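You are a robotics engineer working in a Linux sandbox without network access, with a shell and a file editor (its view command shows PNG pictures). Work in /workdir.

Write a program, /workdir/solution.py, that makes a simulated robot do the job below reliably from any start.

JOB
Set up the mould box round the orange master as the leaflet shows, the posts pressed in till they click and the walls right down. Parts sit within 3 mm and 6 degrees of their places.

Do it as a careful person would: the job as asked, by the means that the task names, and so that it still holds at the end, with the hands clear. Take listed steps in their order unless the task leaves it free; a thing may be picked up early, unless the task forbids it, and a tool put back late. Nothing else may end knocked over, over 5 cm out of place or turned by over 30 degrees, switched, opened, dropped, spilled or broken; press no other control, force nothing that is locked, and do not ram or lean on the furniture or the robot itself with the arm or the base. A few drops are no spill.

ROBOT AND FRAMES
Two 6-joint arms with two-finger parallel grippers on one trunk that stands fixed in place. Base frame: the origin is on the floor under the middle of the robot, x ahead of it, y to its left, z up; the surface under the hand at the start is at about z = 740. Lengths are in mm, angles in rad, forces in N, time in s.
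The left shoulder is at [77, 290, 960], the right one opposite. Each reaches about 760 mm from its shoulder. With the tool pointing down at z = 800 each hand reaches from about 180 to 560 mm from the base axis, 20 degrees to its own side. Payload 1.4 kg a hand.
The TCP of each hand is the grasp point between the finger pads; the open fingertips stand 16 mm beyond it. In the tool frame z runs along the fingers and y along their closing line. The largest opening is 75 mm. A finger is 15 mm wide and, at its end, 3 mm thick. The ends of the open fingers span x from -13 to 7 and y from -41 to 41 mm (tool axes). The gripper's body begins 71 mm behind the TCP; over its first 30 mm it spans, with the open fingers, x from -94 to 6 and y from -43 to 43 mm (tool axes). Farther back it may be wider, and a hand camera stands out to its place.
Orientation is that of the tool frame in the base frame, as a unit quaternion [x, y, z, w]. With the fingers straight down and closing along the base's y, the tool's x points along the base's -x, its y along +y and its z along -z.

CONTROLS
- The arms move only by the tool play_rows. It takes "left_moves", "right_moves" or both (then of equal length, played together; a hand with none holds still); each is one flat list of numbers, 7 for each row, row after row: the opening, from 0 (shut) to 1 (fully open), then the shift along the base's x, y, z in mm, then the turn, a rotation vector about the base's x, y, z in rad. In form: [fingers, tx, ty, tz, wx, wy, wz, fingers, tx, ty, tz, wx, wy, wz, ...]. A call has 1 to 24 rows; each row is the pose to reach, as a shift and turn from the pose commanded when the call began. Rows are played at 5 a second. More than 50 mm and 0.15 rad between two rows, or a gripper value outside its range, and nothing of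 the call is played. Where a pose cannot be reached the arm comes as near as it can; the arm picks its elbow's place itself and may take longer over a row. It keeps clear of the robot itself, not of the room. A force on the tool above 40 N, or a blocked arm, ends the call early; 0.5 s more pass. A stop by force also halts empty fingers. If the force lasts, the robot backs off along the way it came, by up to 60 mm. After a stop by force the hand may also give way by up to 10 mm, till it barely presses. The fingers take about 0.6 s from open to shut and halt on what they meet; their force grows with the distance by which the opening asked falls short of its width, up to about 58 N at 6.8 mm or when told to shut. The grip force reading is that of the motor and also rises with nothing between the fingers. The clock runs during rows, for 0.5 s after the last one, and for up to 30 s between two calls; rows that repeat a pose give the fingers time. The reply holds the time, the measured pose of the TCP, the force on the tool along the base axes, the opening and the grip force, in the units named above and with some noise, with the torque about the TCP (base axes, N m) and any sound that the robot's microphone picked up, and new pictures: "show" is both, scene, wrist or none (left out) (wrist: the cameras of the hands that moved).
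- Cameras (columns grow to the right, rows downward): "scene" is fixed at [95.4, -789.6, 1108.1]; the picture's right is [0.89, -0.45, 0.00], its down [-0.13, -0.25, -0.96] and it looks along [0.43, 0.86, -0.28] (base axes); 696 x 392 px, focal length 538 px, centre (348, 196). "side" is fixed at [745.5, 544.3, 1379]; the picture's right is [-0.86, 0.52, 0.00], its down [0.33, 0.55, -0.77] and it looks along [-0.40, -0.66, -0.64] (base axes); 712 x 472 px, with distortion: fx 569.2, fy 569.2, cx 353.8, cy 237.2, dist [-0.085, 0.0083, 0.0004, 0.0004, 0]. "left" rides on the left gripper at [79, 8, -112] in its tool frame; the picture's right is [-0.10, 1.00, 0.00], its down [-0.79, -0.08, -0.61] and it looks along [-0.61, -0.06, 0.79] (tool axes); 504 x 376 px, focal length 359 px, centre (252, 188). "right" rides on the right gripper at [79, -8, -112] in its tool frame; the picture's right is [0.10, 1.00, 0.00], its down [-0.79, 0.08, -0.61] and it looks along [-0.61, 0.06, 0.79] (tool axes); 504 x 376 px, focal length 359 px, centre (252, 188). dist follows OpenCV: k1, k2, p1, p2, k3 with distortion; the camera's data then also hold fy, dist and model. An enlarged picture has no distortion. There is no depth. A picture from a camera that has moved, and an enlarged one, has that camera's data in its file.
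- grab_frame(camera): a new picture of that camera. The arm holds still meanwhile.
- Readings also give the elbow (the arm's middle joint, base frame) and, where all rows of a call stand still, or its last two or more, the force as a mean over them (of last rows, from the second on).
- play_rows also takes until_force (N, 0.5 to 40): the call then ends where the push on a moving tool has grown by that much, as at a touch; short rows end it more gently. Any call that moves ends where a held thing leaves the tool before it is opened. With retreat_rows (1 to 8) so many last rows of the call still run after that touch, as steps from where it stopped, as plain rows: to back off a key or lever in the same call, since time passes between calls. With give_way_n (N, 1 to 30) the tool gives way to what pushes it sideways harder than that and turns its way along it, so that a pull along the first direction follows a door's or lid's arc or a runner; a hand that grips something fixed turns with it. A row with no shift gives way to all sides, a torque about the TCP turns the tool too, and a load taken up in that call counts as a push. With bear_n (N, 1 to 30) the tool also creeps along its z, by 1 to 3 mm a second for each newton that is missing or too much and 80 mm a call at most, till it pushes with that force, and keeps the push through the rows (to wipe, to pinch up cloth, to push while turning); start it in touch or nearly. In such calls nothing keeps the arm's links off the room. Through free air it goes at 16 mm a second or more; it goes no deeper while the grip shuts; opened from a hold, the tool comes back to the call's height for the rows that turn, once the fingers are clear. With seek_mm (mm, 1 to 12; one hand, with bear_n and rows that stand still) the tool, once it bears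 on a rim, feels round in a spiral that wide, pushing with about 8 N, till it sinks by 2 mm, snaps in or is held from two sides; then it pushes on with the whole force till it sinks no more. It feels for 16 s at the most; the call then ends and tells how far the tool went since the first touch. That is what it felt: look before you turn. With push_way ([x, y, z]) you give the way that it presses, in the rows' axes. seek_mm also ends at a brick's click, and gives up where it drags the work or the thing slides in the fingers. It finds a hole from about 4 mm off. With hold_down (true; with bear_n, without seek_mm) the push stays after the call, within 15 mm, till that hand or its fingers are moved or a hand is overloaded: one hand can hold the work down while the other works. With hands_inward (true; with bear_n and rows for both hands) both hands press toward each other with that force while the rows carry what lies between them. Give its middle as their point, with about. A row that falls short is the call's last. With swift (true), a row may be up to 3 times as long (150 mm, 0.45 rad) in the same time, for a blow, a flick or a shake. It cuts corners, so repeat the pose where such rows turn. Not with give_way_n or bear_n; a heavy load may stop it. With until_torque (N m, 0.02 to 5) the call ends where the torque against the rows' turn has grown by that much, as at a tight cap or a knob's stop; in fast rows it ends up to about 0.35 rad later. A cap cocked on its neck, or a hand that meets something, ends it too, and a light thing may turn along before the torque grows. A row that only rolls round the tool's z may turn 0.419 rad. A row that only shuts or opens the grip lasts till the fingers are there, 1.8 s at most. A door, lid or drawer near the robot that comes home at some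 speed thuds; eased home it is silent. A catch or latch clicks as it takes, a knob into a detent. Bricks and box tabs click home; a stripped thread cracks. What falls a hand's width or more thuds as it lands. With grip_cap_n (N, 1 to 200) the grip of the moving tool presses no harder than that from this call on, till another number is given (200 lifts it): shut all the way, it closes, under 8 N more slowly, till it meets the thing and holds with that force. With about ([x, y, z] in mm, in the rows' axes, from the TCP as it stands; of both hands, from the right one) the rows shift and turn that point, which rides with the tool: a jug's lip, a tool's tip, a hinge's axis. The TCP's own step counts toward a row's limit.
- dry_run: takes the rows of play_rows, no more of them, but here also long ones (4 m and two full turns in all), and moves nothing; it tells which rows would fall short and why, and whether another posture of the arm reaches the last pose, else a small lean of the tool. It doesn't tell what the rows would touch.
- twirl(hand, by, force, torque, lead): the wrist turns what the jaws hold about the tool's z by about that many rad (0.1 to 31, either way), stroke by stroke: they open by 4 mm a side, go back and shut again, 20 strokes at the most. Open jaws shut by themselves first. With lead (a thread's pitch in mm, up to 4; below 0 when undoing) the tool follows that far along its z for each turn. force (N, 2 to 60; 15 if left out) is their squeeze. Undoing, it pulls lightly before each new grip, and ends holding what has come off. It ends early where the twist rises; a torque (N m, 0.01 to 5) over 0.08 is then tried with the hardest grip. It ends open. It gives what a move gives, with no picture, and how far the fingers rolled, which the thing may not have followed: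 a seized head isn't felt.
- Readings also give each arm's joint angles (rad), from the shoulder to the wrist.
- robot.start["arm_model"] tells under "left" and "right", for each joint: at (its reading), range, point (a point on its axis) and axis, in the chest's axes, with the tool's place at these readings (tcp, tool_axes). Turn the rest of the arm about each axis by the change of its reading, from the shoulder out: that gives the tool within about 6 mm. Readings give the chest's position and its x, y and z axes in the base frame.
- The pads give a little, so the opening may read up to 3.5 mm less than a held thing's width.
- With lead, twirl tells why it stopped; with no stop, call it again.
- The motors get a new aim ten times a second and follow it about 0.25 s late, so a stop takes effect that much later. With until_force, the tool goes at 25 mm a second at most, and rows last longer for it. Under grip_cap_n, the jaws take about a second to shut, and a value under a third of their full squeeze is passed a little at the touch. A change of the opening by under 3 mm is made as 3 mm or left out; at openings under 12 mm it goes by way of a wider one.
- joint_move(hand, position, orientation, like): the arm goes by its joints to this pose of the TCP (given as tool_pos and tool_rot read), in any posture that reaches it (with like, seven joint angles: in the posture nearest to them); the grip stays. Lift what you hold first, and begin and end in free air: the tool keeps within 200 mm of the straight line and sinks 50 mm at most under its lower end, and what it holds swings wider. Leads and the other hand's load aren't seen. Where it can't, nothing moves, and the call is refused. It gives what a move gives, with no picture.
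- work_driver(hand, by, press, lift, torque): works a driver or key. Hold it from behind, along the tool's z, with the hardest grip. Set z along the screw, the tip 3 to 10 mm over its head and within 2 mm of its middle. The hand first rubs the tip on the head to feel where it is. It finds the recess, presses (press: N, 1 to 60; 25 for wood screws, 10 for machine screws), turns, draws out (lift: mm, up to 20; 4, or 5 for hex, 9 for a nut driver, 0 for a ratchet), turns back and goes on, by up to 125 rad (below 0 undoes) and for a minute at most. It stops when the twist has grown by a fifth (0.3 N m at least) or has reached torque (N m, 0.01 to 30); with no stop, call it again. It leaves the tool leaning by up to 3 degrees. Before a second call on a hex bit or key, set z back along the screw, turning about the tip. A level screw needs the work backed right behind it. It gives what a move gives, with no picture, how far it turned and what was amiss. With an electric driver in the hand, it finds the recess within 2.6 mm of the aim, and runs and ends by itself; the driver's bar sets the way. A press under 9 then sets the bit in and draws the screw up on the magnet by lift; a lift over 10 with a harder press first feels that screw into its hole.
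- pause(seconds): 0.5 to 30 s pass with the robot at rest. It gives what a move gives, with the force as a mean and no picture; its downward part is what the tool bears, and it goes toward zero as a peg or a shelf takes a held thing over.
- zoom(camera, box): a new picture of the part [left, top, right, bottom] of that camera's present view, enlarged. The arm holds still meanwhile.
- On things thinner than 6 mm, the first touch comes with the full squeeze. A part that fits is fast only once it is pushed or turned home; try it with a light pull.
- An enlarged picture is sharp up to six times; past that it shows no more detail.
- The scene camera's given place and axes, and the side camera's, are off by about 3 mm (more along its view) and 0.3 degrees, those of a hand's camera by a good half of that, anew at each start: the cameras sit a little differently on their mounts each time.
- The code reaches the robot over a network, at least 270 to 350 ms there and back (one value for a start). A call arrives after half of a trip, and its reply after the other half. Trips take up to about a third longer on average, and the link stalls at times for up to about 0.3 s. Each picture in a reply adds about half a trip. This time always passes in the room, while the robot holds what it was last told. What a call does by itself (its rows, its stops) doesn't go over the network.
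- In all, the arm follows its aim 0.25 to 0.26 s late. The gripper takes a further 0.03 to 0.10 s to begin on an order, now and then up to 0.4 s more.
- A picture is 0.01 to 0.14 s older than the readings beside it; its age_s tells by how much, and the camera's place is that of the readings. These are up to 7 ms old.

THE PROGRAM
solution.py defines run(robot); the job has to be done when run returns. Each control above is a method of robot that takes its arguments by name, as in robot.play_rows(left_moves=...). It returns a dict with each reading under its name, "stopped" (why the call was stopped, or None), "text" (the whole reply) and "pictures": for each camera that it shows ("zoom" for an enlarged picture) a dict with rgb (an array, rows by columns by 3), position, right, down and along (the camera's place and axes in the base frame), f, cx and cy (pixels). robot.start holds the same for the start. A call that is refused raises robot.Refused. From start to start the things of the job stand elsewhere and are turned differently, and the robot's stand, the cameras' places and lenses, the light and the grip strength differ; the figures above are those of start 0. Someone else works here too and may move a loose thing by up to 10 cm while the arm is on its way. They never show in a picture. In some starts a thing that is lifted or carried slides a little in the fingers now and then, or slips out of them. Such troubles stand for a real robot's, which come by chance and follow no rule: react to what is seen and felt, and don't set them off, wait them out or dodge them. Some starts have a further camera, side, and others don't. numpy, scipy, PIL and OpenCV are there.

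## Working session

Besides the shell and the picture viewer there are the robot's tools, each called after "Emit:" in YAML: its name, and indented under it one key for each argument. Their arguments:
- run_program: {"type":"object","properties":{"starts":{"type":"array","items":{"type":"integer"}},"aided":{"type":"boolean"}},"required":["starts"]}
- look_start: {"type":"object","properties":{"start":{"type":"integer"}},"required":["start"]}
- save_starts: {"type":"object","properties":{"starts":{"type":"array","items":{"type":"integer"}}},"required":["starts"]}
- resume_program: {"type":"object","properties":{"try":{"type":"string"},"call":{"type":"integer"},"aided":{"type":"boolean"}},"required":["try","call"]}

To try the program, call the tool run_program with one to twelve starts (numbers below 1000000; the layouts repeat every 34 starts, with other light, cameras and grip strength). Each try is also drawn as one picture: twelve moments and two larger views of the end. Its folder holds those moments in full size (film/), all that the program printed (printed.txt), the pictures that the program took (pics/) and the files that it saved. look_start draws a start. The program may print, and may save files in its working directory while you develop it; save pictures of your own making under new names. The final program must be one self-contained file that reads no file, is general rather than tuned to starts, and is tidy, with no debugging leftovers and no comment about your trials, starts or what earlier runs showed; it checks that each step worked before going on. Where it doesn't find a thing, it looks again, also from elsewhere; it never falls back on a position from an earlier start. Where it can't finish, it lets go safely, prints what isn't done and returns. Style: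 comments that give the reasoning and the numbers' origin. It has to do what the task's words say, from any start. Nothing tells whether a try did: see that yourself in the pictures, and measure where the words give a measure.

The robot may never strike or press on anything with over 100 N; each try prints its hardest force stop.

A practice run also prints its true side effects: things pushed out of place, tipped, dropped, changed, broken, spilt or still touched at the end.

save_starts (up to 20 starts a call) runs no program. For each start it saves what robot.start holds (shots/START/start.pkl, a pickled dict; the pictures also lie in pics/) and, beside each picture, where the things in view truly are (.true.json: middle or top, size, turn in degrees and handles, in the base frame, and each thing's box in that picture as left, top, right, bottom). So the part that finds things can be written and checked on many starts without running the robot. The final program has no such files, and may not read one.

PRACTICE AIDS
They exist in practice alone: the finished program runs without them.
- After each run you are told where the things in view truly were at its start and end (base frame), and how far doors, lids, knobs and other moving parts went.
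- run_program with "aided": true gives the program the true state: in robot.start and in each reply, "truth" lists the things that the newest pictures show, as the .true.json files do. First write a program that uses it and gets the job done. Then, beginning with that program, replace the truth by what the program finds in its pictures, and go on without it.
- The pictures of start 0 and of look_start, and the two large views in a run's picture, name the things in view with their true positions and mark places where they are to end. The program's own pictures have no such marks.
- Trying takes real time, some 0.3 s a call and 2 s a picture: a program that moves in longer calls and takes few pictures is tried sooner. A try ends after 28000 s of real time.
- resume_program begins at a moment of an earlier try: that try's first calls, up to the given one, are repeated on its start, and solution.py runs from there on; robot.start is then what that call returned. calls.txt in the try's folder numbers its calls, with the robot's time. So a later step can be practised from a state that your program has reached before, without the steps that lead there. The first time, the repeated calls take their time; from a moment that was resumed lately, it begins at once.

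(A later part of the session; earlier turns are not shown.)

View /workdir/runs/042_start409/film.png

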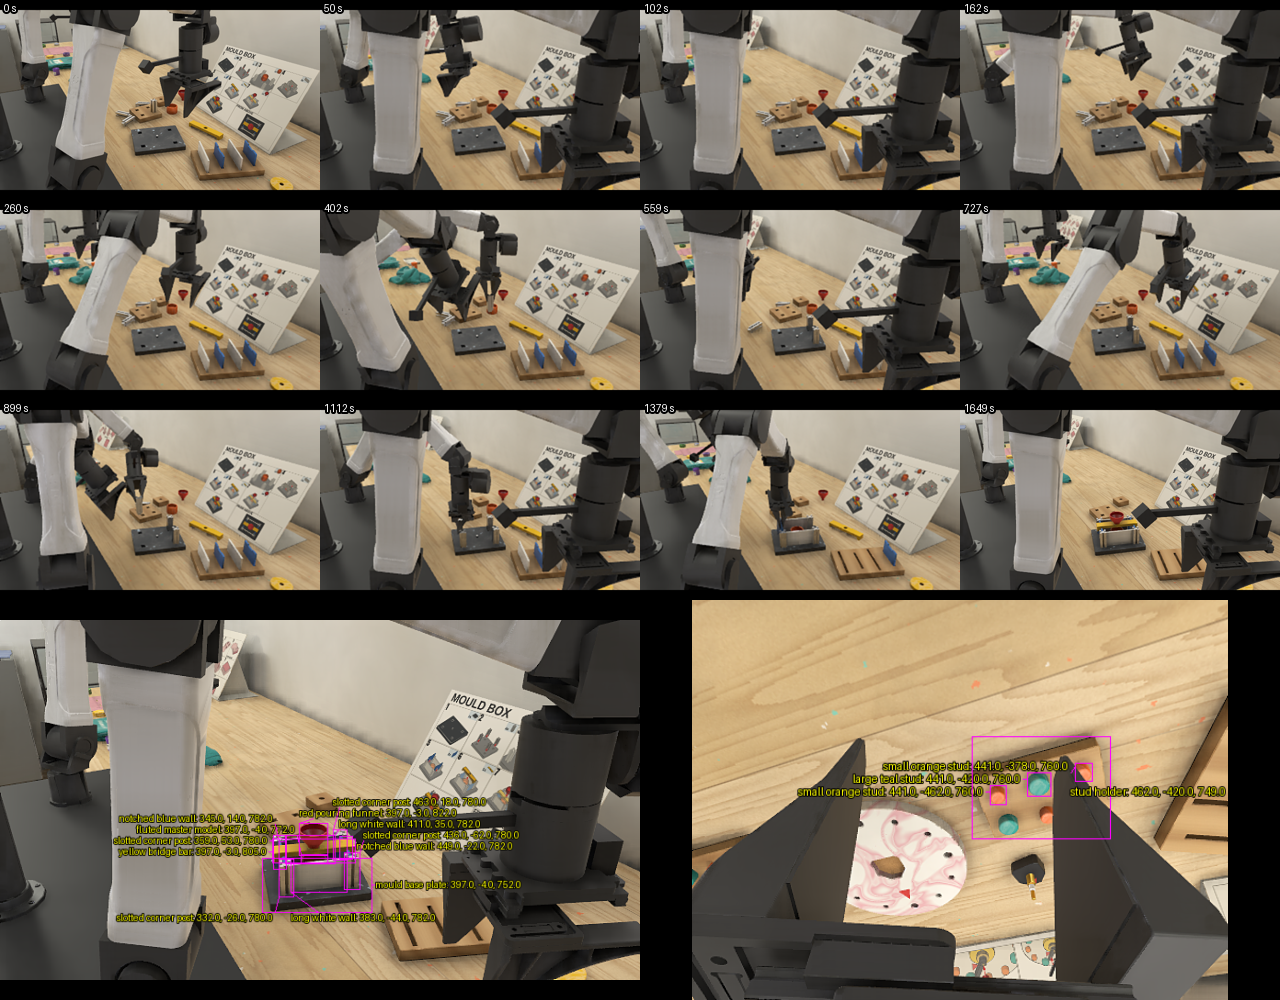

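Emit:
run_program:
  starts: [412,413,414,415,416,417,418,419,420,421,422,423]

```text
start 412: the program ran to its end; ended at 1242 s after 704 calls; force stops 0; side effects: none; picture: runs/043_start412/film.png
truly, at the start (base frame, mm): mould base plate middle [468.0, 40.0, 752.0], turned -85.0 degrees; fluted master model middle [423.0, 410.0, 756.0], turned -152.0 degrees; long white wall middle [505.0, -130.0, 774.0], turned -107.0 degrees; notched blue wall middle [551.0, -144.0, 774.0], turned -107.0 degrees; long white wall middle [597.0, -158.0, 774.0], turned -107.0 degrees; notched blue wall middle [643.0, -173.0, 774.0], turned -107.0 degrees; yellow bridge bar middle [611.0, 217.0, 749.0], turned -157.0 degrees; red pouring funnel middle [614.0, 378.0, 763.0], turned 7.0 degrees; slotted corner post middle [348.0, 259.0, 750.0], turned -101.0 degrees; slotted corner post middle [325.0, 158.0, 750.0], turned 98.0 degrees; slotted corner post middle [495.0, 300.0, 783.0], turned -93.0 degrees; slotted corner post middle [492.0, 248.0, 783.0], turned -93.0 degrees; small orange stud middle [441.0, -412.0, 760.0], turned -90.0 degrees; post holder middle [468.0, 275.0, 750.0], turned -93.0 degrees; large teal stud middle [441.0, -370.0, 760.0], turned -90.0 degrees; small orange stud middle [441.0, -328.0, 760.0], turned -90.0 degrees
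truly, at the end (base frame, mm): mould base plate middle [468.0, 40.0, 752.0], turned -85.0 degrees; fluted master model middle [467.0, 41.0, 772.0], turned 123.0 degrees; long white wall middle [426.0, 36.0, 782.0], turned -85.0 degrees; notched blue wall middle [462.0, 95.0, 782.0], turned -175.0 degrees; long white wall middle [510.0, 44.0, 782.0], turned -85.0 degrees; notched blue wall middle [472.0, -14.0, 782.0], turned -175.0 degrees; yellow bridge bar middle [466.0, 41.0, 805.0], turned 95.0 degrees; red pouring funnel middle [466.0, 42.0, 822.0], turned -94.0 degrees; slotted corner post middle [421.0, 91.0, 780.0], turned -175.0 degrees; slotted corner post middle [431.0, -18.0, 780.0], turned -175.0 degrees; slotted corner post middle [504.0, 99.0, 780.0], turned 95.0 degrees; slotted corner post middle [514.0, -11.0, 780.0], turned -176.0 degrees; small orange stud middle [441.0, -412.0, 760.0], turned -90.0 degrees; large teal stud middle [441.0, -370.0, 760.0], turned -90.0 degrees; small orange stud middle [441.0, -328.0, 760.0], turned -90.0 degrees; large teal stud middle [483.0, -412.0, 760.0], turned -90.0 degrees
The mould box is set up.

start 413: the program ran to its end; ended at 1321 s after 693 calls; force stops 0; side effects: none; picture: runs/043_start413/film.png
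truly, at the start (base frame, mm): mould base plate middle [340.0, -98.0, 752.0], turned 26.0 degrees; fluted master model middle [305.0, 178.0, 756.0], turned 118.0 degrees; long white wall middle [313.0, -284.0, 774.0], turned -87.0 degrees; notched blue wall middle [361.0, -282.0, 774.0], turned -87.0 degrees; long white wall middle [409.0, -279.0, 774.0], turned -87.0 degrees; notched blue wall middle [457.0, -277.0, 774.0], turned -87.0 degrees; yellow bridge bar middle [584.0, -42.0, 749.0], turned 160.0 degrees; red pouring funnel middle [519.0, -144.0, 763.0], turned 49.0 degrees; slotted corner post middle [426.0, 102.0, 783.0], turned -87.0 degrees; slotted corner post middle [429.0, 50.0, 783.0], turned -87.0 degrees; slotted corner post middle [452.0, 180.0, 750.0], turned -75.0 degrees; slotted corner post middle [481.0, 54.0, 783.0], turned -87.0 degrees; wall holder middle [385.0, -280.0, 750.0], turned -87.0 degrees; teal t-shirt middle [371.0, 639.0, 766.0], its own corners (two of the hem, then the upper outer ends) [[389.0, 631.0, 741.0], [355.0, 690.0, 741.0], [333.0, 726.0, 745.0], [437.0, 566.0, 741.0]], the middle of its top edge [371.0, 754.0, 741.0], 24% lying open; post holder middle [453.0, 78.0, 750.0], turned -87.0 degrees; small orange stud middle [441.0, -478.0, 760.0], turned -90.0 degrees
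truly, at the end (base frame, mm): mould base plate middle [340.0, -98.0, 752.0], turned 26.0 degrees; fluted master model middle [339.0, -98.0, 772.0], turned 84.0 degrees; long white wall middle [321.0, -60.0, 782.0], turned -154.0 degrees; notched blue wall middle [389.0, -73.0, 782.0], turned -64.0 degrees; long white wall middle [358.0, -135.0, 782.0], turned -154.0 degrees; notched blue wall middle [291.0, -122.0, 782.0], turned -64.0 degrees; yellow bridge bar middle [339.0, -98.0, 805.0], turned -153.0 degrees; red pouring funnel middle [339.0, -98.0, 822.0], turned 120.0 degrees; slotted corner post middle [371.0, -36.0, 780.0], turned -64.0 degrees; slotted corner post middle [272.0, -84.0, 780.0], turned -64.0 degrees; slotted corner post middle [309.0, -160.0, 780.0], turned 116.0 degrees; slotted corner post middle [408.0, -111.0, 780.0], turned 27.0 degrees; small orange stud middle [441.0, -478.0, 760.0], turned -90.0 degrees; large teal stud middle [441.0, -520.0, 760.0], turned -90.0 degrees; wall holder middle [384.0, -280.0, 750.0], turned -87.0 degrees; small orange stud middle [441.0, -562.0, 760.0], turned -90.0 degrees
The mould box is set up.

start 414: the program ran to its end; ended at 1248 s after 698 calls; force stops 0; side effects: none; picture: runs/043_start414/film.png
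truly, at the start (base frame, mm): mould base plate middle [481.0, 24.0, 752.0], turned 3.0 degrees; fluted master model middle [561.0, 161.0, 756.0], turned 68.0 degrees; long white wall middle [331.0, -194.0, 774.0], turned -65.0 degrees; notched blue wall middle [374.0, -173.0, 774.0], turned -65.0 degrees; long white wall middle [417.0, -152.0, 774.0], turned -65.0 degrees; notched blue wall middle [461.0, -132.0, 774.0], turned -65.0 degrees; yellow bridge bar middle [588.0, -159.0, 749.0], turned 83.0 degrees; red pouring funnel middle [361.0, 325.0, 763.0], turned -13.0 degrees; slotted corner post middle [424.0, 205.0, 783.0], turned -92.0 degrees; slotted corner post middle [334.0, 186.0, 750.0], turned -134.0 degrees; slotted corner post middle [476.0, 203.0, 783.0], turned -92.0 degrees; slotted corner post middle [474.0, 151.0, 783.0], turned -92.0 degrees; wall holder middle [396.0, -163.0, 750.0], turned -65.0 degrees; small orange stud middle [441.0, -378.0, 760.0], turned -90.0 degrees; small orange stud middle [483.0, -378.0, 760.0], turned -90.0 degrees; large teal stud middle [441.0, -420.0, 760.0], turned -90.0 degrees
truly, at the end (base frame, mm): mould base plate middle [481.0, 24.0, 752.0], turned 3.0 degrees; fluted master model middle [482.0, 24.0, 772.0], turned 82.0 degrees; long white wall middle [479.0, 66.0, 782.0], turned 3.0 degrees; notched blue wall middle [536.0, 28.0, 782.0], turned -87.0 degrees; long white wall middle [484.0, -18.0, 782.0], turned 3.0 degrees; notched blue wall middle [426.0, 21.0, 782.0], turned 93.0 degrees; yellow bridge bar middle [481.0, 25.0, 805.0], turned 3.0 degrees; red pouring funnel middle [480.0, 25.0, 822.0], turned -41.0 degrees; slotted corner post middle [424.0, 63.0, 780.0], turned -177.0 degrees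; slotted corner post middle [429.0, -21.0, 780.0], turned -177.0 degrees; slotted corner post middle [539.0, -15.0, 780.0], turned -86.0 degrees; slotted corner post middle [534.0, 69.0, 780.0], turned -87.0 degrees; large teal stud middle [441.0, -420.0, 760.0], turned -90.0 degrees; small orange stud middle [441.0, -462.0, 760.0], turned -90.0 degrees; small orange stud middle [441.0, -378.0, 760.0], turned -90.0 degrees; stud holder middle [462.0, -420.0, 749.0], turned -90.0 degrees
The mould box is set up.

start 415: the program ran to its end; ended at 1442 s after 799 calls; force stops 0; side effects: none; picture: runs/043_start415/film.png
truly, at the start (base frame, mm): mould base plate middle [361.0, 34.0, 752.0], turned 180.0 degrees; fluted master model middle [368.0, 417.0, 756.0], turned -22.0 degrees; long white wall middle [387.0, -158.0, 774.0], turned -95.0 degrees; notched blue wall middle [435.0, -162.0, 774.0], turned -95.0 degrees; long white wall middle [483.0, -166.0, 774.0], turned -95.0 degrees; notched blue wall middle [531.0, -170.0, 774.0], turned -95.0 degrees; yellow bridge bar middle [543.0, 119.0, 749.0], turned -27.0 degrees; red pouring funnel middle [507.0, 22.0, 763.0], turned -55.0 degrees; slotted corner post middle [400.0, 280.0, 750.0], turned 61.0 degrees; slotted corner post middle [327.0, 197.0, 750.0], turned -150.0 degrees; slotted corner post middle [465.0, 304.0, 750.0], turned -174.0 degrees; slotted corner post middle [490.0, 207.0, 783.0], turned -94.0 degrees; post holder middle [466.0, 235.0, 750.0], turned -94.0 degrees; wall holder middle [459.0, -164.0, 750.0], turned -95.0 degrees; funnel holder middle [566.0, 305.0, 752.0], turned -90.0 degrees; small orange stud middle [441.0, -328.0, 760.0], turned -90.0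 degrees
truly, at the end (base frame, mm): mould base plate middle [361.0, 34.0, 752.0], turned 180.0 degrees; fluted master model middle [361.0, 34.0, 772.0], turned -22.0 degrees; long white wall middle [361.0, -8.0, 782.0], turned -180.0 degrees; notched blue wall middle [306.0, 34.0, 782.0], turned -90.0 degrees; long white wall middle [361.0, 76.0, 782.0], turned 180.0 degrees; notched blue wall middle [416.0, 34.0, 782.0], turned -90.0 degrees; yellow bridge bar middle [360.0, 35.0, 805.0], turned 0.0 degrees; red pouring funnel middle [360.0, 35.0, 822.0], turned 6.0 degrees; slotted corner post middle [416.0, 76.0, 780.0], turned 90.0 degrees; slotted corner post middle [306.0, 76.0, 780.0], turned 90.0 degrees; slotted corner post middle [306.0, -8.0, 780.0], turned 90.0 degrees; slotted corner post middle [416.0, -8.0, 780.0], turned -90.0 degrees; small orange stud middle [441.0, -412.0, 760.0], turned -90.0 degrees; large teal stud middle [441.0, -370.0, 760.0], turned -90.0 degrees; small orange stud middle [441.0, -328.0, 760.0], turned -90.0 degrees; large teal stud middle [483.0, -412.0, 760.0], turned -90.0 degrees
The mould box is set up.

start 416: the program ran to its end; ended at 1520 s after 790 calls; force stops 0; side effects: none; picture: runs/043_start416/film.png
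truly, at the start (base frame, mm): mould base plate middle [391.0, 7.0, 752.0], turned -36.0 degrees; fluted master model middle [573.0, 333.0, 756.0], turned 160.0 degrees; long white wall middle [458.0, -199.0, 774.0], turned -83.0 degrees; notched blue wall middle [506.0, -194.0, 774.0], turned -83.0 degrees; long white wall middle [553.0, -188.0, 774.0], turned -83.0 degrees; notched blue wall middle [601.0, -183.0, 774.0], turned -83.0 degrees; yellow bridge bar middle [581.0, 20.0, 749.0], turned -42.0 degrees; red pouring funnel middle [661.0, 162.0, 772.0], turned -69.0 degrees; slotted corner post middle [369.0, 296.0, 750.0], turned 54.0 degrees; slotted corner post middle [365.0, 185.0, 750.0], turned -45.0 degrees; slotted corner post middle [452.0, 264.0, 750.0], turned 0.0 degrees; slotted corner post middle [478.0, 164.0, 783.0], turned -90.0 degrees; small orange stud middle [441.0, -462.0, 760.0], turned -90.0 degrees; large teal stud middle [441.0, -420.0, 760.0], turned -90.0 degrees; small orange stud middle [441.0, -378.0, 760.0], turned -90.0 degrees; stud holder middle [462.0, -420.0, 749.0], turned -90.0 degrees
truly, at the end (base frame, mm): mould base plate middle [391.0, 7.0, 752.0], turned -36.0 degrees; fluted master model middle [390.0, 7.0, 772.0], turned 125.0 degrees; long white wall middle [367.0, -27.0, 782.0], turned 144.0 degrees; notched blue wall middle [346.0, 39.0, 782.0], turned -126.0 degrees; long white wall middle [415.0, 41.0, 782.0], turned 145.0 degrees; notched blue wall middle [435.0, -25.0, 782.0], turned -126.0 degrees; yellow bridge bar middle [390.0, 7.0, 805.0], turned -36.0 degrees; red pouring funnel middle [391.0, 7.0, 822.0], turned -90.0 degrees; slotted corner post middle [411.0, -59.0, 780.0], turned 144.0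 degrees; slotted corner post middle [322.0, 5.0, 780.0], turned 55.0 degrees; slotted corner post middle [370.0, 73.0, 780.0], turned 54.0 degrees; slotted corner post middle [460.0, 9.0, 780.0], turned -126.0 degrees; small orange stud middle [441.0, -462.0, 760.0], turned -90.0 degrees; large teal stud middle [441.0, -420.0, 760.0], turned -90.0 degrees; small orange stud middle [441.0, -378.0, 760.0], turned -90.0 degrees; stud holder middle [462.0, -420.0, 749.0], turned -90.0 degrees
The mould box is set up.

start 417: the program ran to its end; ended at 1308 s after 705 calls; force stops 0; side effects: none; picture: runs/043_start417/film.png
truly, at the start (base frame, mm): mould base plate middle [431.0, 63.0, 752.0], turned -89.0 degrees; fluted master model middle [556.0, 11.0, 756.0], turned 83.0 degrees; long white wall middle [391.0, -164.0, 774.0], turned -66.0 degrees; notched blue wall middle [435.0, -144.0, 774.0], turned -66.0 degrees; long white wall middle [479.0, -125.0, 774.0], turned -66.0 degrees; notched blue wall middle [523.0, -106.0, 774.0], turned -66.0 degrees; yellow bridge bar middle [587.0, 129.0, 749.0], turned 72.0 degrees; red pouring funnel middle [471.0, 357.0, 763.0], turned -68.0 degrees; slotted corner post middle [346.0, 309.0, 750.0], turned -114.0 degrees; slotted corner post middle [335.0, 196.0, 750.0], turned -45.0 degrees; slotted corner post middle [473.0, 262.0, 783.0], turned -94.0 degrees; slotted corner post middle [469.0, 210.0, 783.0], turned -94.0 degrees; wall holder middle [457.0, -135.0, 750.0], turned -66.0 degrees; post holder middle [445.0, 238.0, 750.0], turned -94.0 degrees; small orange stud middle [441.0, -328.0, 760.0], turned -90.0 degrees; small orange stud middle [483.0, -328.0, 760.0], turned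 -90.0 degrees
truly, at the end (base frame, mm): mould base plate middle [431.0, 63.0, 752.0], turned -89.0 degrees; fluted master model middle [431.0, 63.0, 772.0], turned 24.0 degrees; long white wall middle [473.0, 64.0, 782.0], turned -89.0 degrees; notched blue wall middle [430.0, 118.0, 782.0], turned 1.0 degrees; long white wall middle [389.0, 62.0, 782.0], turned -89.0 degrees; notched blue wall middle [432.0, 8.0, 782.0], turned 1.0 degrees; yellow bridge bar middle [430.0, 64.0, 805.0], turned 91.0 degrees; red pouring funnel middle [430.0, 64.0, 822.0], turned -98.0 degrees; slotted corner post middle [472.0, 119.0, 780.0], turned 91.0 degrees; slotted corner post middle [388.0, 117.0, 780.0], turned 91.0 degrees; slotted corner post middle [474.0, 9.0, 780.0], turned -179.0 degrees; slotted corner post middle [391.0, 7.0, 780.0], turned 1.0 degrees; small orange stud middle [441.0, -412.0, 760.0], turned -90.0 degrees; large teal stud middle [441.0, -370.0, 760.0], turned -90.0 degrees; small orange stud middle [441.0, -328.0, 760.0], turned -90.0 degrees; large teal stud middle [483.0, -412.0, 760.0], turned -90.0 degrees
The mould box is set up.

start 418: the program ran to its end; ended at 1321 s after 705 calls; force stops 0; side effects: none; picture: runs/043_start418/film.png
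truly, at the start (base frame, mm): mould base plate middle [338.0, -34.0, 752.0], turned 35.0 degrees; fluted master model middle [566.0, 27.0, 756.0], turned 134.0 degrees; long white wall middle [483.0, -278.0, 774.0], turned -73.0 degrees; notched blue wall middle [529.0, -264.0, 774.0], turned -73.0 degrees; long white wall middle [575.0, -249.0, 774.0], turned -73.0 degrees; notched blue wall middle [621.0, -235.0, 774.0], turned -73.0 degrees; yellow bridge bar middle [543.0, -131.0, 749.0], turned -2.0 degrees; red pouring funnel middle [538.0, 325.0, 763.0], turned 49.0 degrees; slotted corner post middle [431.0, 230.0, 750.0], turned -23.0 degrees; slotted corner post middle [357.0, 126.0, 750.0], turned -160.0 degrees; slotted corner post middle [482.0, 182.0, 783.0], turned -93.0 degrees; slotted corner post middle [480.0, 131.0, 783.0], turned -93.0 degrees; post holder middle [455.0, 158.0, 750.0], turned -93.0 degrees; small orange stud middle [441.0, -428.0, 760.0], turned -90.0 degrees; wall holder middle [552.0, -256.0, 750.0], turned -73.0 degrees; small orange stud middle [483.0, -428.0, 760.0], turned -90.0 degrees
truly, at the end (base frame, mm): mould base plate middle [338.0, -34.0, 752.0], turned 35.0 degrees; fluted master model middle [338.0, -34.0, 772.0], turned -161.0 degrees; long white wall middle [314.0, 0.0, 782.0], turned 35.0 degrees; notched blue wall middle [293.0, -65.0, 782.0], turned 125.0 degrees; long white wall middle [362.0, -68.0, 782.0], turned -145.0 degrees; notched blue wall middle [383.0, -2.0, 782.0], turned 125.0 degrees; yellow bridge bar middle [338.0, -33.0, 805.0], turned 35.0 degrees; red pouring funnel middle [337.0, -33.0, 822.0], turned -127.0 degrees; slotted corner post middle [408.0, -36.0, 780.0], turned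 -145.0 degrees; slotted corner post middle [318.0, -100.0, 780.0], turned -55.0 degrees; slotted corner post middle [269.0, -31.0, 780.0], turned -145.0 degrees; slotted corner post middle [359.0, 32.0, 780.0], turned -55.0 degrees; small orange stud middle [441.0, -428.0, 760.0], turned -90.0 degrees; large teal stud middle [441.0, -470.0, 760.0], turned -90.0 degrees; small orange stud middle [441.0, -512.0, 760.0], turned -90.0 degrees; stud holder middle [462.0, -470.0, 749.0], turned -90.0 degrees
The mould box is set up.

start 419: the program ran to its end; ended at 1484 s after 751 calls; force stops 0; side effects: none; picture: runs/043_start419/film.png
truly, at the start (base frame, mm): mould base plate middle [426.0, 35.0, 752.0], turned -1.0 degrees; fluted master model middle [680.0, 208.0, 756.0], turned -115.0 degrees; long white wall middle [448.0, -127.0, 774.0], turned -87.0 degrees; notched blue wall middle [496.0, -124.0, 774.0], turned -87.0 degrees; long white wall middle [544.0, -121.0, 774.0], turned -87.0 degrees; notched blue wall middle [592.0, -118.0, 774.0], turned -87.0 degrees; yellow bridge bar middle [616.0, 88.0, 749.0], turned 83.0 degrees; red pouring funnel middle [662.0, 391.0, 763.0], turned -11.0 degrees; slotted corner post middle [397.0, 249.0, 750.0], turned -35.0 degrees; slotted corner post middle [430.0, 157.0, 750.0], turned -19.0 degrees; slotted corner post middle [521.0, 315.0, 750.0], turned -11.0 degrees; slotted corner post middle [538.0, 204.0, 783.0], turned -84.0 degrees; small orange stud middle [491.0, -412.0, 760.0], turned -90.0 degrees; large teal stud middle [491.0, -370.0, 760.0], turned -90.0 degrees; small orange stud middle [491.0, -328.0, 760.0], turned -90.0 degrees; stud holder middle [512.0,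 -370.0, 749.0], turned -90.0 degrees
truly, at the end (base frame, mm): mould base plate middle [426.0, 35.0, 752.0], turned -1.0 degrees; fluted master model middle [425.0, 35.0, 772.0], turned -146.0 degrees; long white wall middle [425.0, -7.0, 782.0], turned 180.0 degrees; notched blue wall middle [371.0, 36.0, 782.0], turned -91.0 degrees; long white wall middle [426.0, 77.0, 782.0], turned 179.0 degrees; notched blue wall middle [481.0, 35.0, 782.0], turned -91.0 degrees; yellow bridge bar middle [425.0, 36.0, 805.0], turned -1.0 degrees; red pouring funnel middle [426.0, 35.0, 822.0], turned -27.0 degrees; slotted corner post middle [371.0, 77.0, 780.0], turned 89.0 degrees; slotted corner post middle [370.0, -7.0, 780.0], turned -91.0 degrees; slotted corner post middle [481.0, 76.0, 780.0], turned 90.0 degrees; slotted corner post middle [480.0, -8.0, 780.0], turned -90.0 degrees; small orange stud middle [491.0, -412.0, 760.0], turned -90.0 degrees; large teal stud middle [491.0, -370.0, 760.0], turned -90.0 degrees; small orange stud middle [491.0, -328.0, 760.0], turned -90.0 degrees; stud holder middle [512.0, -370.0, 749.0], turned -90.0 degrees
The mould box is set up.

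start 420: the program ran to its end; ended at 1225 s after 674 calls; force stops 0; side effects: none; picture: runs/043_start420/film.png
truly, at the start (base frame, mm): mould base plate middle [461.0, -16.0, 752.0], turned 170.0 degrees; fluted master model middle [690.0, 116.0, 756.0], turned -43.0 degrees; long white wall middle [456.0, -181.0, 774.0], turned -109.0 degrees; notched blue wall middle [502.0, -196.0, 774.0], turned -109.0 degrees; long white wall middle [547.0, -211.0, 774.0], turned -109.0 degrees; notched blue wall middle [593.0, -227.0, 774.0], turned -109.0 degrees; yellow bridge bar middle [734.0, -240.0, 749.0], turned -126.0 degrees; red pouring funnel middle [418.0, 129.0, 763.0], turned -168.0 degrees; slotted corner post middle [397.0, 275.0, 750.0], turned 34.0 degrees; slotted corner post middle [526.0, 132.0, 783.0], turned -96.0 degrees; slotted corner post middle [504.0, 329.0, 750.0], turned 84.0 degrees; slotted corner post middle [578.0, 126.0, 783.0], turned -96.0 degrees; small orange stud middle [491.0, -462.0, 760.0], turned -90.0 degrees; large teal stud middle [491.0, -420.0, 760.0], turned -90.0 degrees; large teal stud middle [533.0, -462.0, 760.0], turned -90.0 degrees; small orange stud middle [491.0, -378.0, 760.0], turned -90.0 degrees
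truly, at the end (base frame, mm): mould base plate middle [461.0, -16.0, 752.0], turned 170.0 degrees; fluted master model middle [461.0, -15.0, 772.0], turned 7.0 degrees; long white wall middle [453.0, -57.0, 782.0], turned 170.0 degrees; notched blue wall middle [407.0, -6.0, 782.0], turned -100.0 degrees; long white wall middle [468.0, 25.0, 782.0], turned 170.0 degrees; notched blue wall middle [515.0, -25.0, 782.0], turned -100.0 degrees; yellow bridge bar middle [460.0, -15.0, 805.0], turned 170.0 degrees; red pouring funnel middle [460.0, -14.0, 822.0], turned 152.0 degrees; slotted corner post middle [414.0, 35.0, 780.0], turned -10.0 degrees; slotted corner post middle [522.0, 16.0, 780.0], turned -100.0 degrees; slotted corner post middle [399.0, -48.0, 780.0], turned 170.0 degrees; slotted corner post middle [508.0, -67.0, 780.0], turned -100.0 degrees; large teal stud middle [491.0, -420.0, 760.0], turned -90.0 degrees; small orange stud middle [491.0, -462.0, 760.0], turned -90.0 degrees; small orange stud middle [491.0, -378.0, 760.0], turned -90.0 degrees; stud holder middle [512.0, -420.0, 749.0], turned -90.0 degrees
The mould box is set up.

start 421: the program ran to its end; ended at 1351 s after 749 calls; force stops 0; side effects: none; picture: runs/043_start421/film.png
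truly, at the start (base frame, mm): mould base plate middle [560.0, -39.0, 752.0], turned 72.0 degrees; fluted master model middle [354.0, -134.0, 756.0], turned 123.0 degrees; long white wall middle [473.0, -235.0, 774.0], turned -110.0 degrees; notched blue wall middle [518.0, -251.0, 774.0], turned -110.0 degrees; long white wall middle [563.0, -268.0, 774.0], turned -110.0 degrees; notched blue wall middle [609.0, -284.0, 774.0], turned -110.0 degrees; yellow bridge bar middle [480.0, 293.0, 749.0], turned 90.0 degrees; red pouring funnel middle [552.0, 347.0, 763.0], turned 102.0 degrees; slotted corner post middle [409.0, 231.0, 750.0], turned -16.0 degrees; slotted corner post middle [350.0, 132.0, 750.0], turned -117.0 degrees; slotted corner post middle [496.0, 159.0, 783.0], turned -90.0 degrees; slotted corner post middle [496.0, 107.0, 783.0], turned -90.0 degrees; teal t-shirt middle [371.0, 689.0, 766.0], its own corners (two of the hem, then the upper outer ends) [[389.0, 681.0, 741.0], [355.0, 740.0, 741.0], [333.0, 776.0, 745.0], [437.0, 616.0, 741.0]], the middle of its top edge [371.0, 804.0, 741.0], 24% lying open; wall holder middle [541.0, -259.0, 750.0], turned -110.0 degrees; post holder middle [470.0, 134.0, 750.0], turned -90.0 degrees; small orange stud middle [441.0, -428.0, 760.0], turned -90.0 degrees
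truly, at the end (base frame, mm): mould base plate middle [561.0, -39.0, 752.0], turned 72.0 degrees; fluted master model middle [560.0, -39.0, 772.0], turned 90.0 degrees; long white wall middle [520.0, -26.0, 782.0], turned -108.0 degrees; notched blue wall middle [543.0, -91.0, 782.0], turned 162.0 degrees; long white wall middle [600.0, -52.0, 782.0], turned -108.0 degrees; notched blue wall middle [577.0, 14.0, 782.0], turned 162.0 degrees; yellow bridge bar middle [560.0, -37.0, 805.0], turned 72.0 degrees; red pouring funnel middle [559.0, -37.0, 822.0], turned 69.0 degrees; slotted corner post middle [503.0, -78.0, 780.0], turned 162.0 degrees; slotted corner post middle [538.0, 26.0, 780.0], turned 162.0 degrees; slotted corner post middle [583.0, -104.0, 780.0], turned -108.0 degrees; slotted corner post middle [618.0, 0.0, 780.0], turned -108.0 degrees; small orange stud middle [441.0, -428.0, 760.0], turned -90.0 degrees; large teal stud middle [441.0, -470.0, 760.0], turned -90.0 degrees; small orange stud middle [441.0, -512.0, 760.0], turned -90.0 degrees; stud holder middle [462.0, -470.0, 749.0], turned -90.0 degrees
The mould box is set up.

start 422: the program ran to its end; ended at 1313 s after 733 calls; force stops 0; side effects: none; picture: runs/043_start422/film.png
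truly, at the start (base frame, mm): mould base plate middle [390.0, 48.0, 752.0], turned -165.0 degrees; fluted master model middle [562.0, 92.0, 756.0], turned 113.0 degrees; long white wall middle [341.0, -140.0, 774.0], turned -112.0 degrees; notched blue wall middle [386.0, -158.0, 774.0], turned -112.0 degrees; long white wall middle [431.0, -176.0, 774.0], turned -112.0 degrees; notched blue wall middle [475.0, -194.0, 774.0], turned -112.0 degrees; yellow bridge bar middle [625.0, 165.0, 749.0], turned -93.0 degrees; red pouring funnel middle [534.0, 435.0, 763.0], turned 62.0 degrees; slotted corner post middle [357.0, 296.0, 750.0], turned 53.0 degrees; slotted corner post middle [335.0, 229.0, 750.0], turned -156.0 degrees; slotted corner post middle [478.0, 319.0, 750.0], turned 176.0 degrees; slotted corner post middle [478.0, 214.0, 783.0], turned -90.0 degrees; wall holder middle [408.0, -167.0, 750.0], turned -112.0 degrees; small orange stud middle [441.0, -328.0, 760.0], turned -90.0 degrees; small orange stud middle [483.0, -328.0, 760.0], turned -90.0 degrees; large teal stud middle [441.0, -370.0, 760.0], turned -90.0 degrees
truly, at the end (base frame, mm): mould base plate middle [390.0, 48.0, 752.0], turned -165.0 degrees; fluted master model middle [389.0, 49.0, 772.0], turned 158.0 degrees; long white wall middle [401.0, 7.0, 782.0], turned -165.0 degrees; notched blue wall middle [336.0, 35.0, 782.0], turned -75.0 degrees; long white wall middle [379.0, 89.0, 782.0], turned -165.0 degrees; notched blue wall middle [443.0, 62.0, 782.0], turned -75.0 degrees; yellow bridge bar middle [389.0, 49.0, 805.0], turned 15.0 degrees; red pouring funnel middle [388.0, 49.0, 822.0], turned 91.0 degrees; slotted corner post middle [326.0, 75.0, 780.0],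 turned 105.0 degrees; slotted corner post middle [432.0, 103.0, 780.0], turned 105.0 degrees; slotted corner post middle [347.0, -6.0, 780.0], turned 105.0 degrees; slotted corner post middle [454.0, 22.0, 780.0], turned -165.0 degrees; small orange stud middle [441.0, -412.0, 760.0], turned -90.0 degrees; large teal stud middle [441.0, -370.0, 760.0], turned -90.0 degrees; small orange stud middle [441.0, -328.0, 760.0], turned -90.0 degrees; large teal stud middle [483.0, -412.0, 760.0], turned -90.0 degrees
The mould box is set up.

start 423: the program ran to its end; ended at 1377 s after 729 calls; force stops 0; side effects: none; picture: runs/043_start423/film.png
truly, at the start (base frame, mm): mould base plate middle [366.0, 9.0, 752.0], turned 176.0 degrees; fluted master model middle [594.0, 1.0, 756.0], turned -83.0 degrees; long white wall middle [380.0, -183.0, 774.0], turned -119.0 degrees; notched blue wall middle [422.0, -206.0, 774.0], turned -119.0 degrees; long white wall middle [464.0, -230.0, 774.0], turned -119.0 degrees; notched blue wall middle [506.0, -253.0, 774.0], turned -119.0 degrees; yellow bridge bar middle [613.0, -125.0, 749.0], turned -112.0 degrees; red pouring funnel middle [708.0, 290.0, 763.0], turned 158.0 degrees; slotted corner post middle [344.0, 234.0, 750.0], turned -13.0 degrees; slotted corner post middle [371.0, 189.0, 750.0], turned 177.0 degrees; slotted corner post middle [486.0, 184.0, 783.0], turned -104.0 degrees; slotted corner post middle [473.0, 134.0, 783.0], turned -104.0 degrees; wall holder middle [443.0, -218.0, 750.0], turned -119.0 degrees; small orange stud middle [441.0, -378.0, 760.0], turned -90.0 degrees; small orange stud middle [483.0, -378.0, 760.0], turned -90.0 degrees; large teal stud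 middle [441.0, -420.0, 760.0], turned -90.0 degrees
truly, at the end (base frame, mm): mould base plate middle [366.0, 9.0, 752.0], turned 176.0 degrees; fluted master model middle [367.0, 9.0, 772.0], turned 2.0 degrees; long white wall middle [369.0, 51.0, 782.0], turned 176.0 degrees; notched blue wall middle [421.0, 6.0, 782.0], turned -94.0 degrees; long white wall middle [363.0, -33.0, 782.0], turned 176.0 degrees; notched blue wall middle [311.0, 13.0, 782.0], turned -94.0 degrees; yellow bridge bar middle [366.0, 10.0, 805.0], turned 176.0 degrees; red pouring funnel middle [365.0, 10.0, 822.0], turned -170.0 degrees; slotted corner post middle [314.0, 55.0, 780.0], turned 86.0 degrees; slotted corner post middle [309.0, -29.0, 780.0], turned 177.0 degrees; slotted corner post middle [424.0, 47.0, 780.0], turned 86.0 degrees; slotted corner post middle [418.0, -37.0, 780.0], turned -94.0 degrees; small orange stud middle [441.0, -462.0, 760.0], turned -90.0 degrees; large teal stud middle [441.0, -420.0, 760.0], turned -90.0 degrees; small orange stud middle [441.0, -378.0, 760.0], turned -90.0 degrees; stud holder middle [462.0, -420.0, 749.0], turned -90.0 degrees
The mould box is set up.
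```

```bash
cd /workdir; cmp solution.py /tmp/final_v9.py && echo same; wc -l solution.py; grep -n -i -E "truth|open\(|pickle|DEV|debug|np\.load|imread|imwrite" solution.py | head; cat /tmp/seq.py; ls -d /workdir/*/ | tail -20
```

```text
same
2680 solution.py
import re,sys,glob
for run in sorted(glob.glob('runs/%s_start*'%sys.argv[1])):
    L=[l.split() for l in open(run+'/calls.txt')]
    seq=''.join({'play_rows':'p','joint_move':'J','grab_frame':'g','zoom':'z'}.get(l[3],'?') for l in L)
    first=re.search(r'Jgz*p+zp{3,}J',seq).start()
    hits=[m.start()+1 for m in re.finditer(r'(?:gpg)(?:pg|ppppg)+',seq) if first<m.start()<len(seq)-40]
    print(run,len(seq),'first pick',first,'searches at',hits,open(run+'/printed.txt').read().strip())
/workdir/__pycache__/
/workdir/pics/
/workdir/runs/
/workdir/shots/
/workdir/src/
/workdir/src_v2/
/workdir/src_v3/
/workdir/src_v4/
/workdir/src_v5/
/workdir/src_v6/
/workdir/src_v7/
/workdir/src_v8/
/workdir/src_v8b/
/workdir/src_v9/
/workdir/start0/
```

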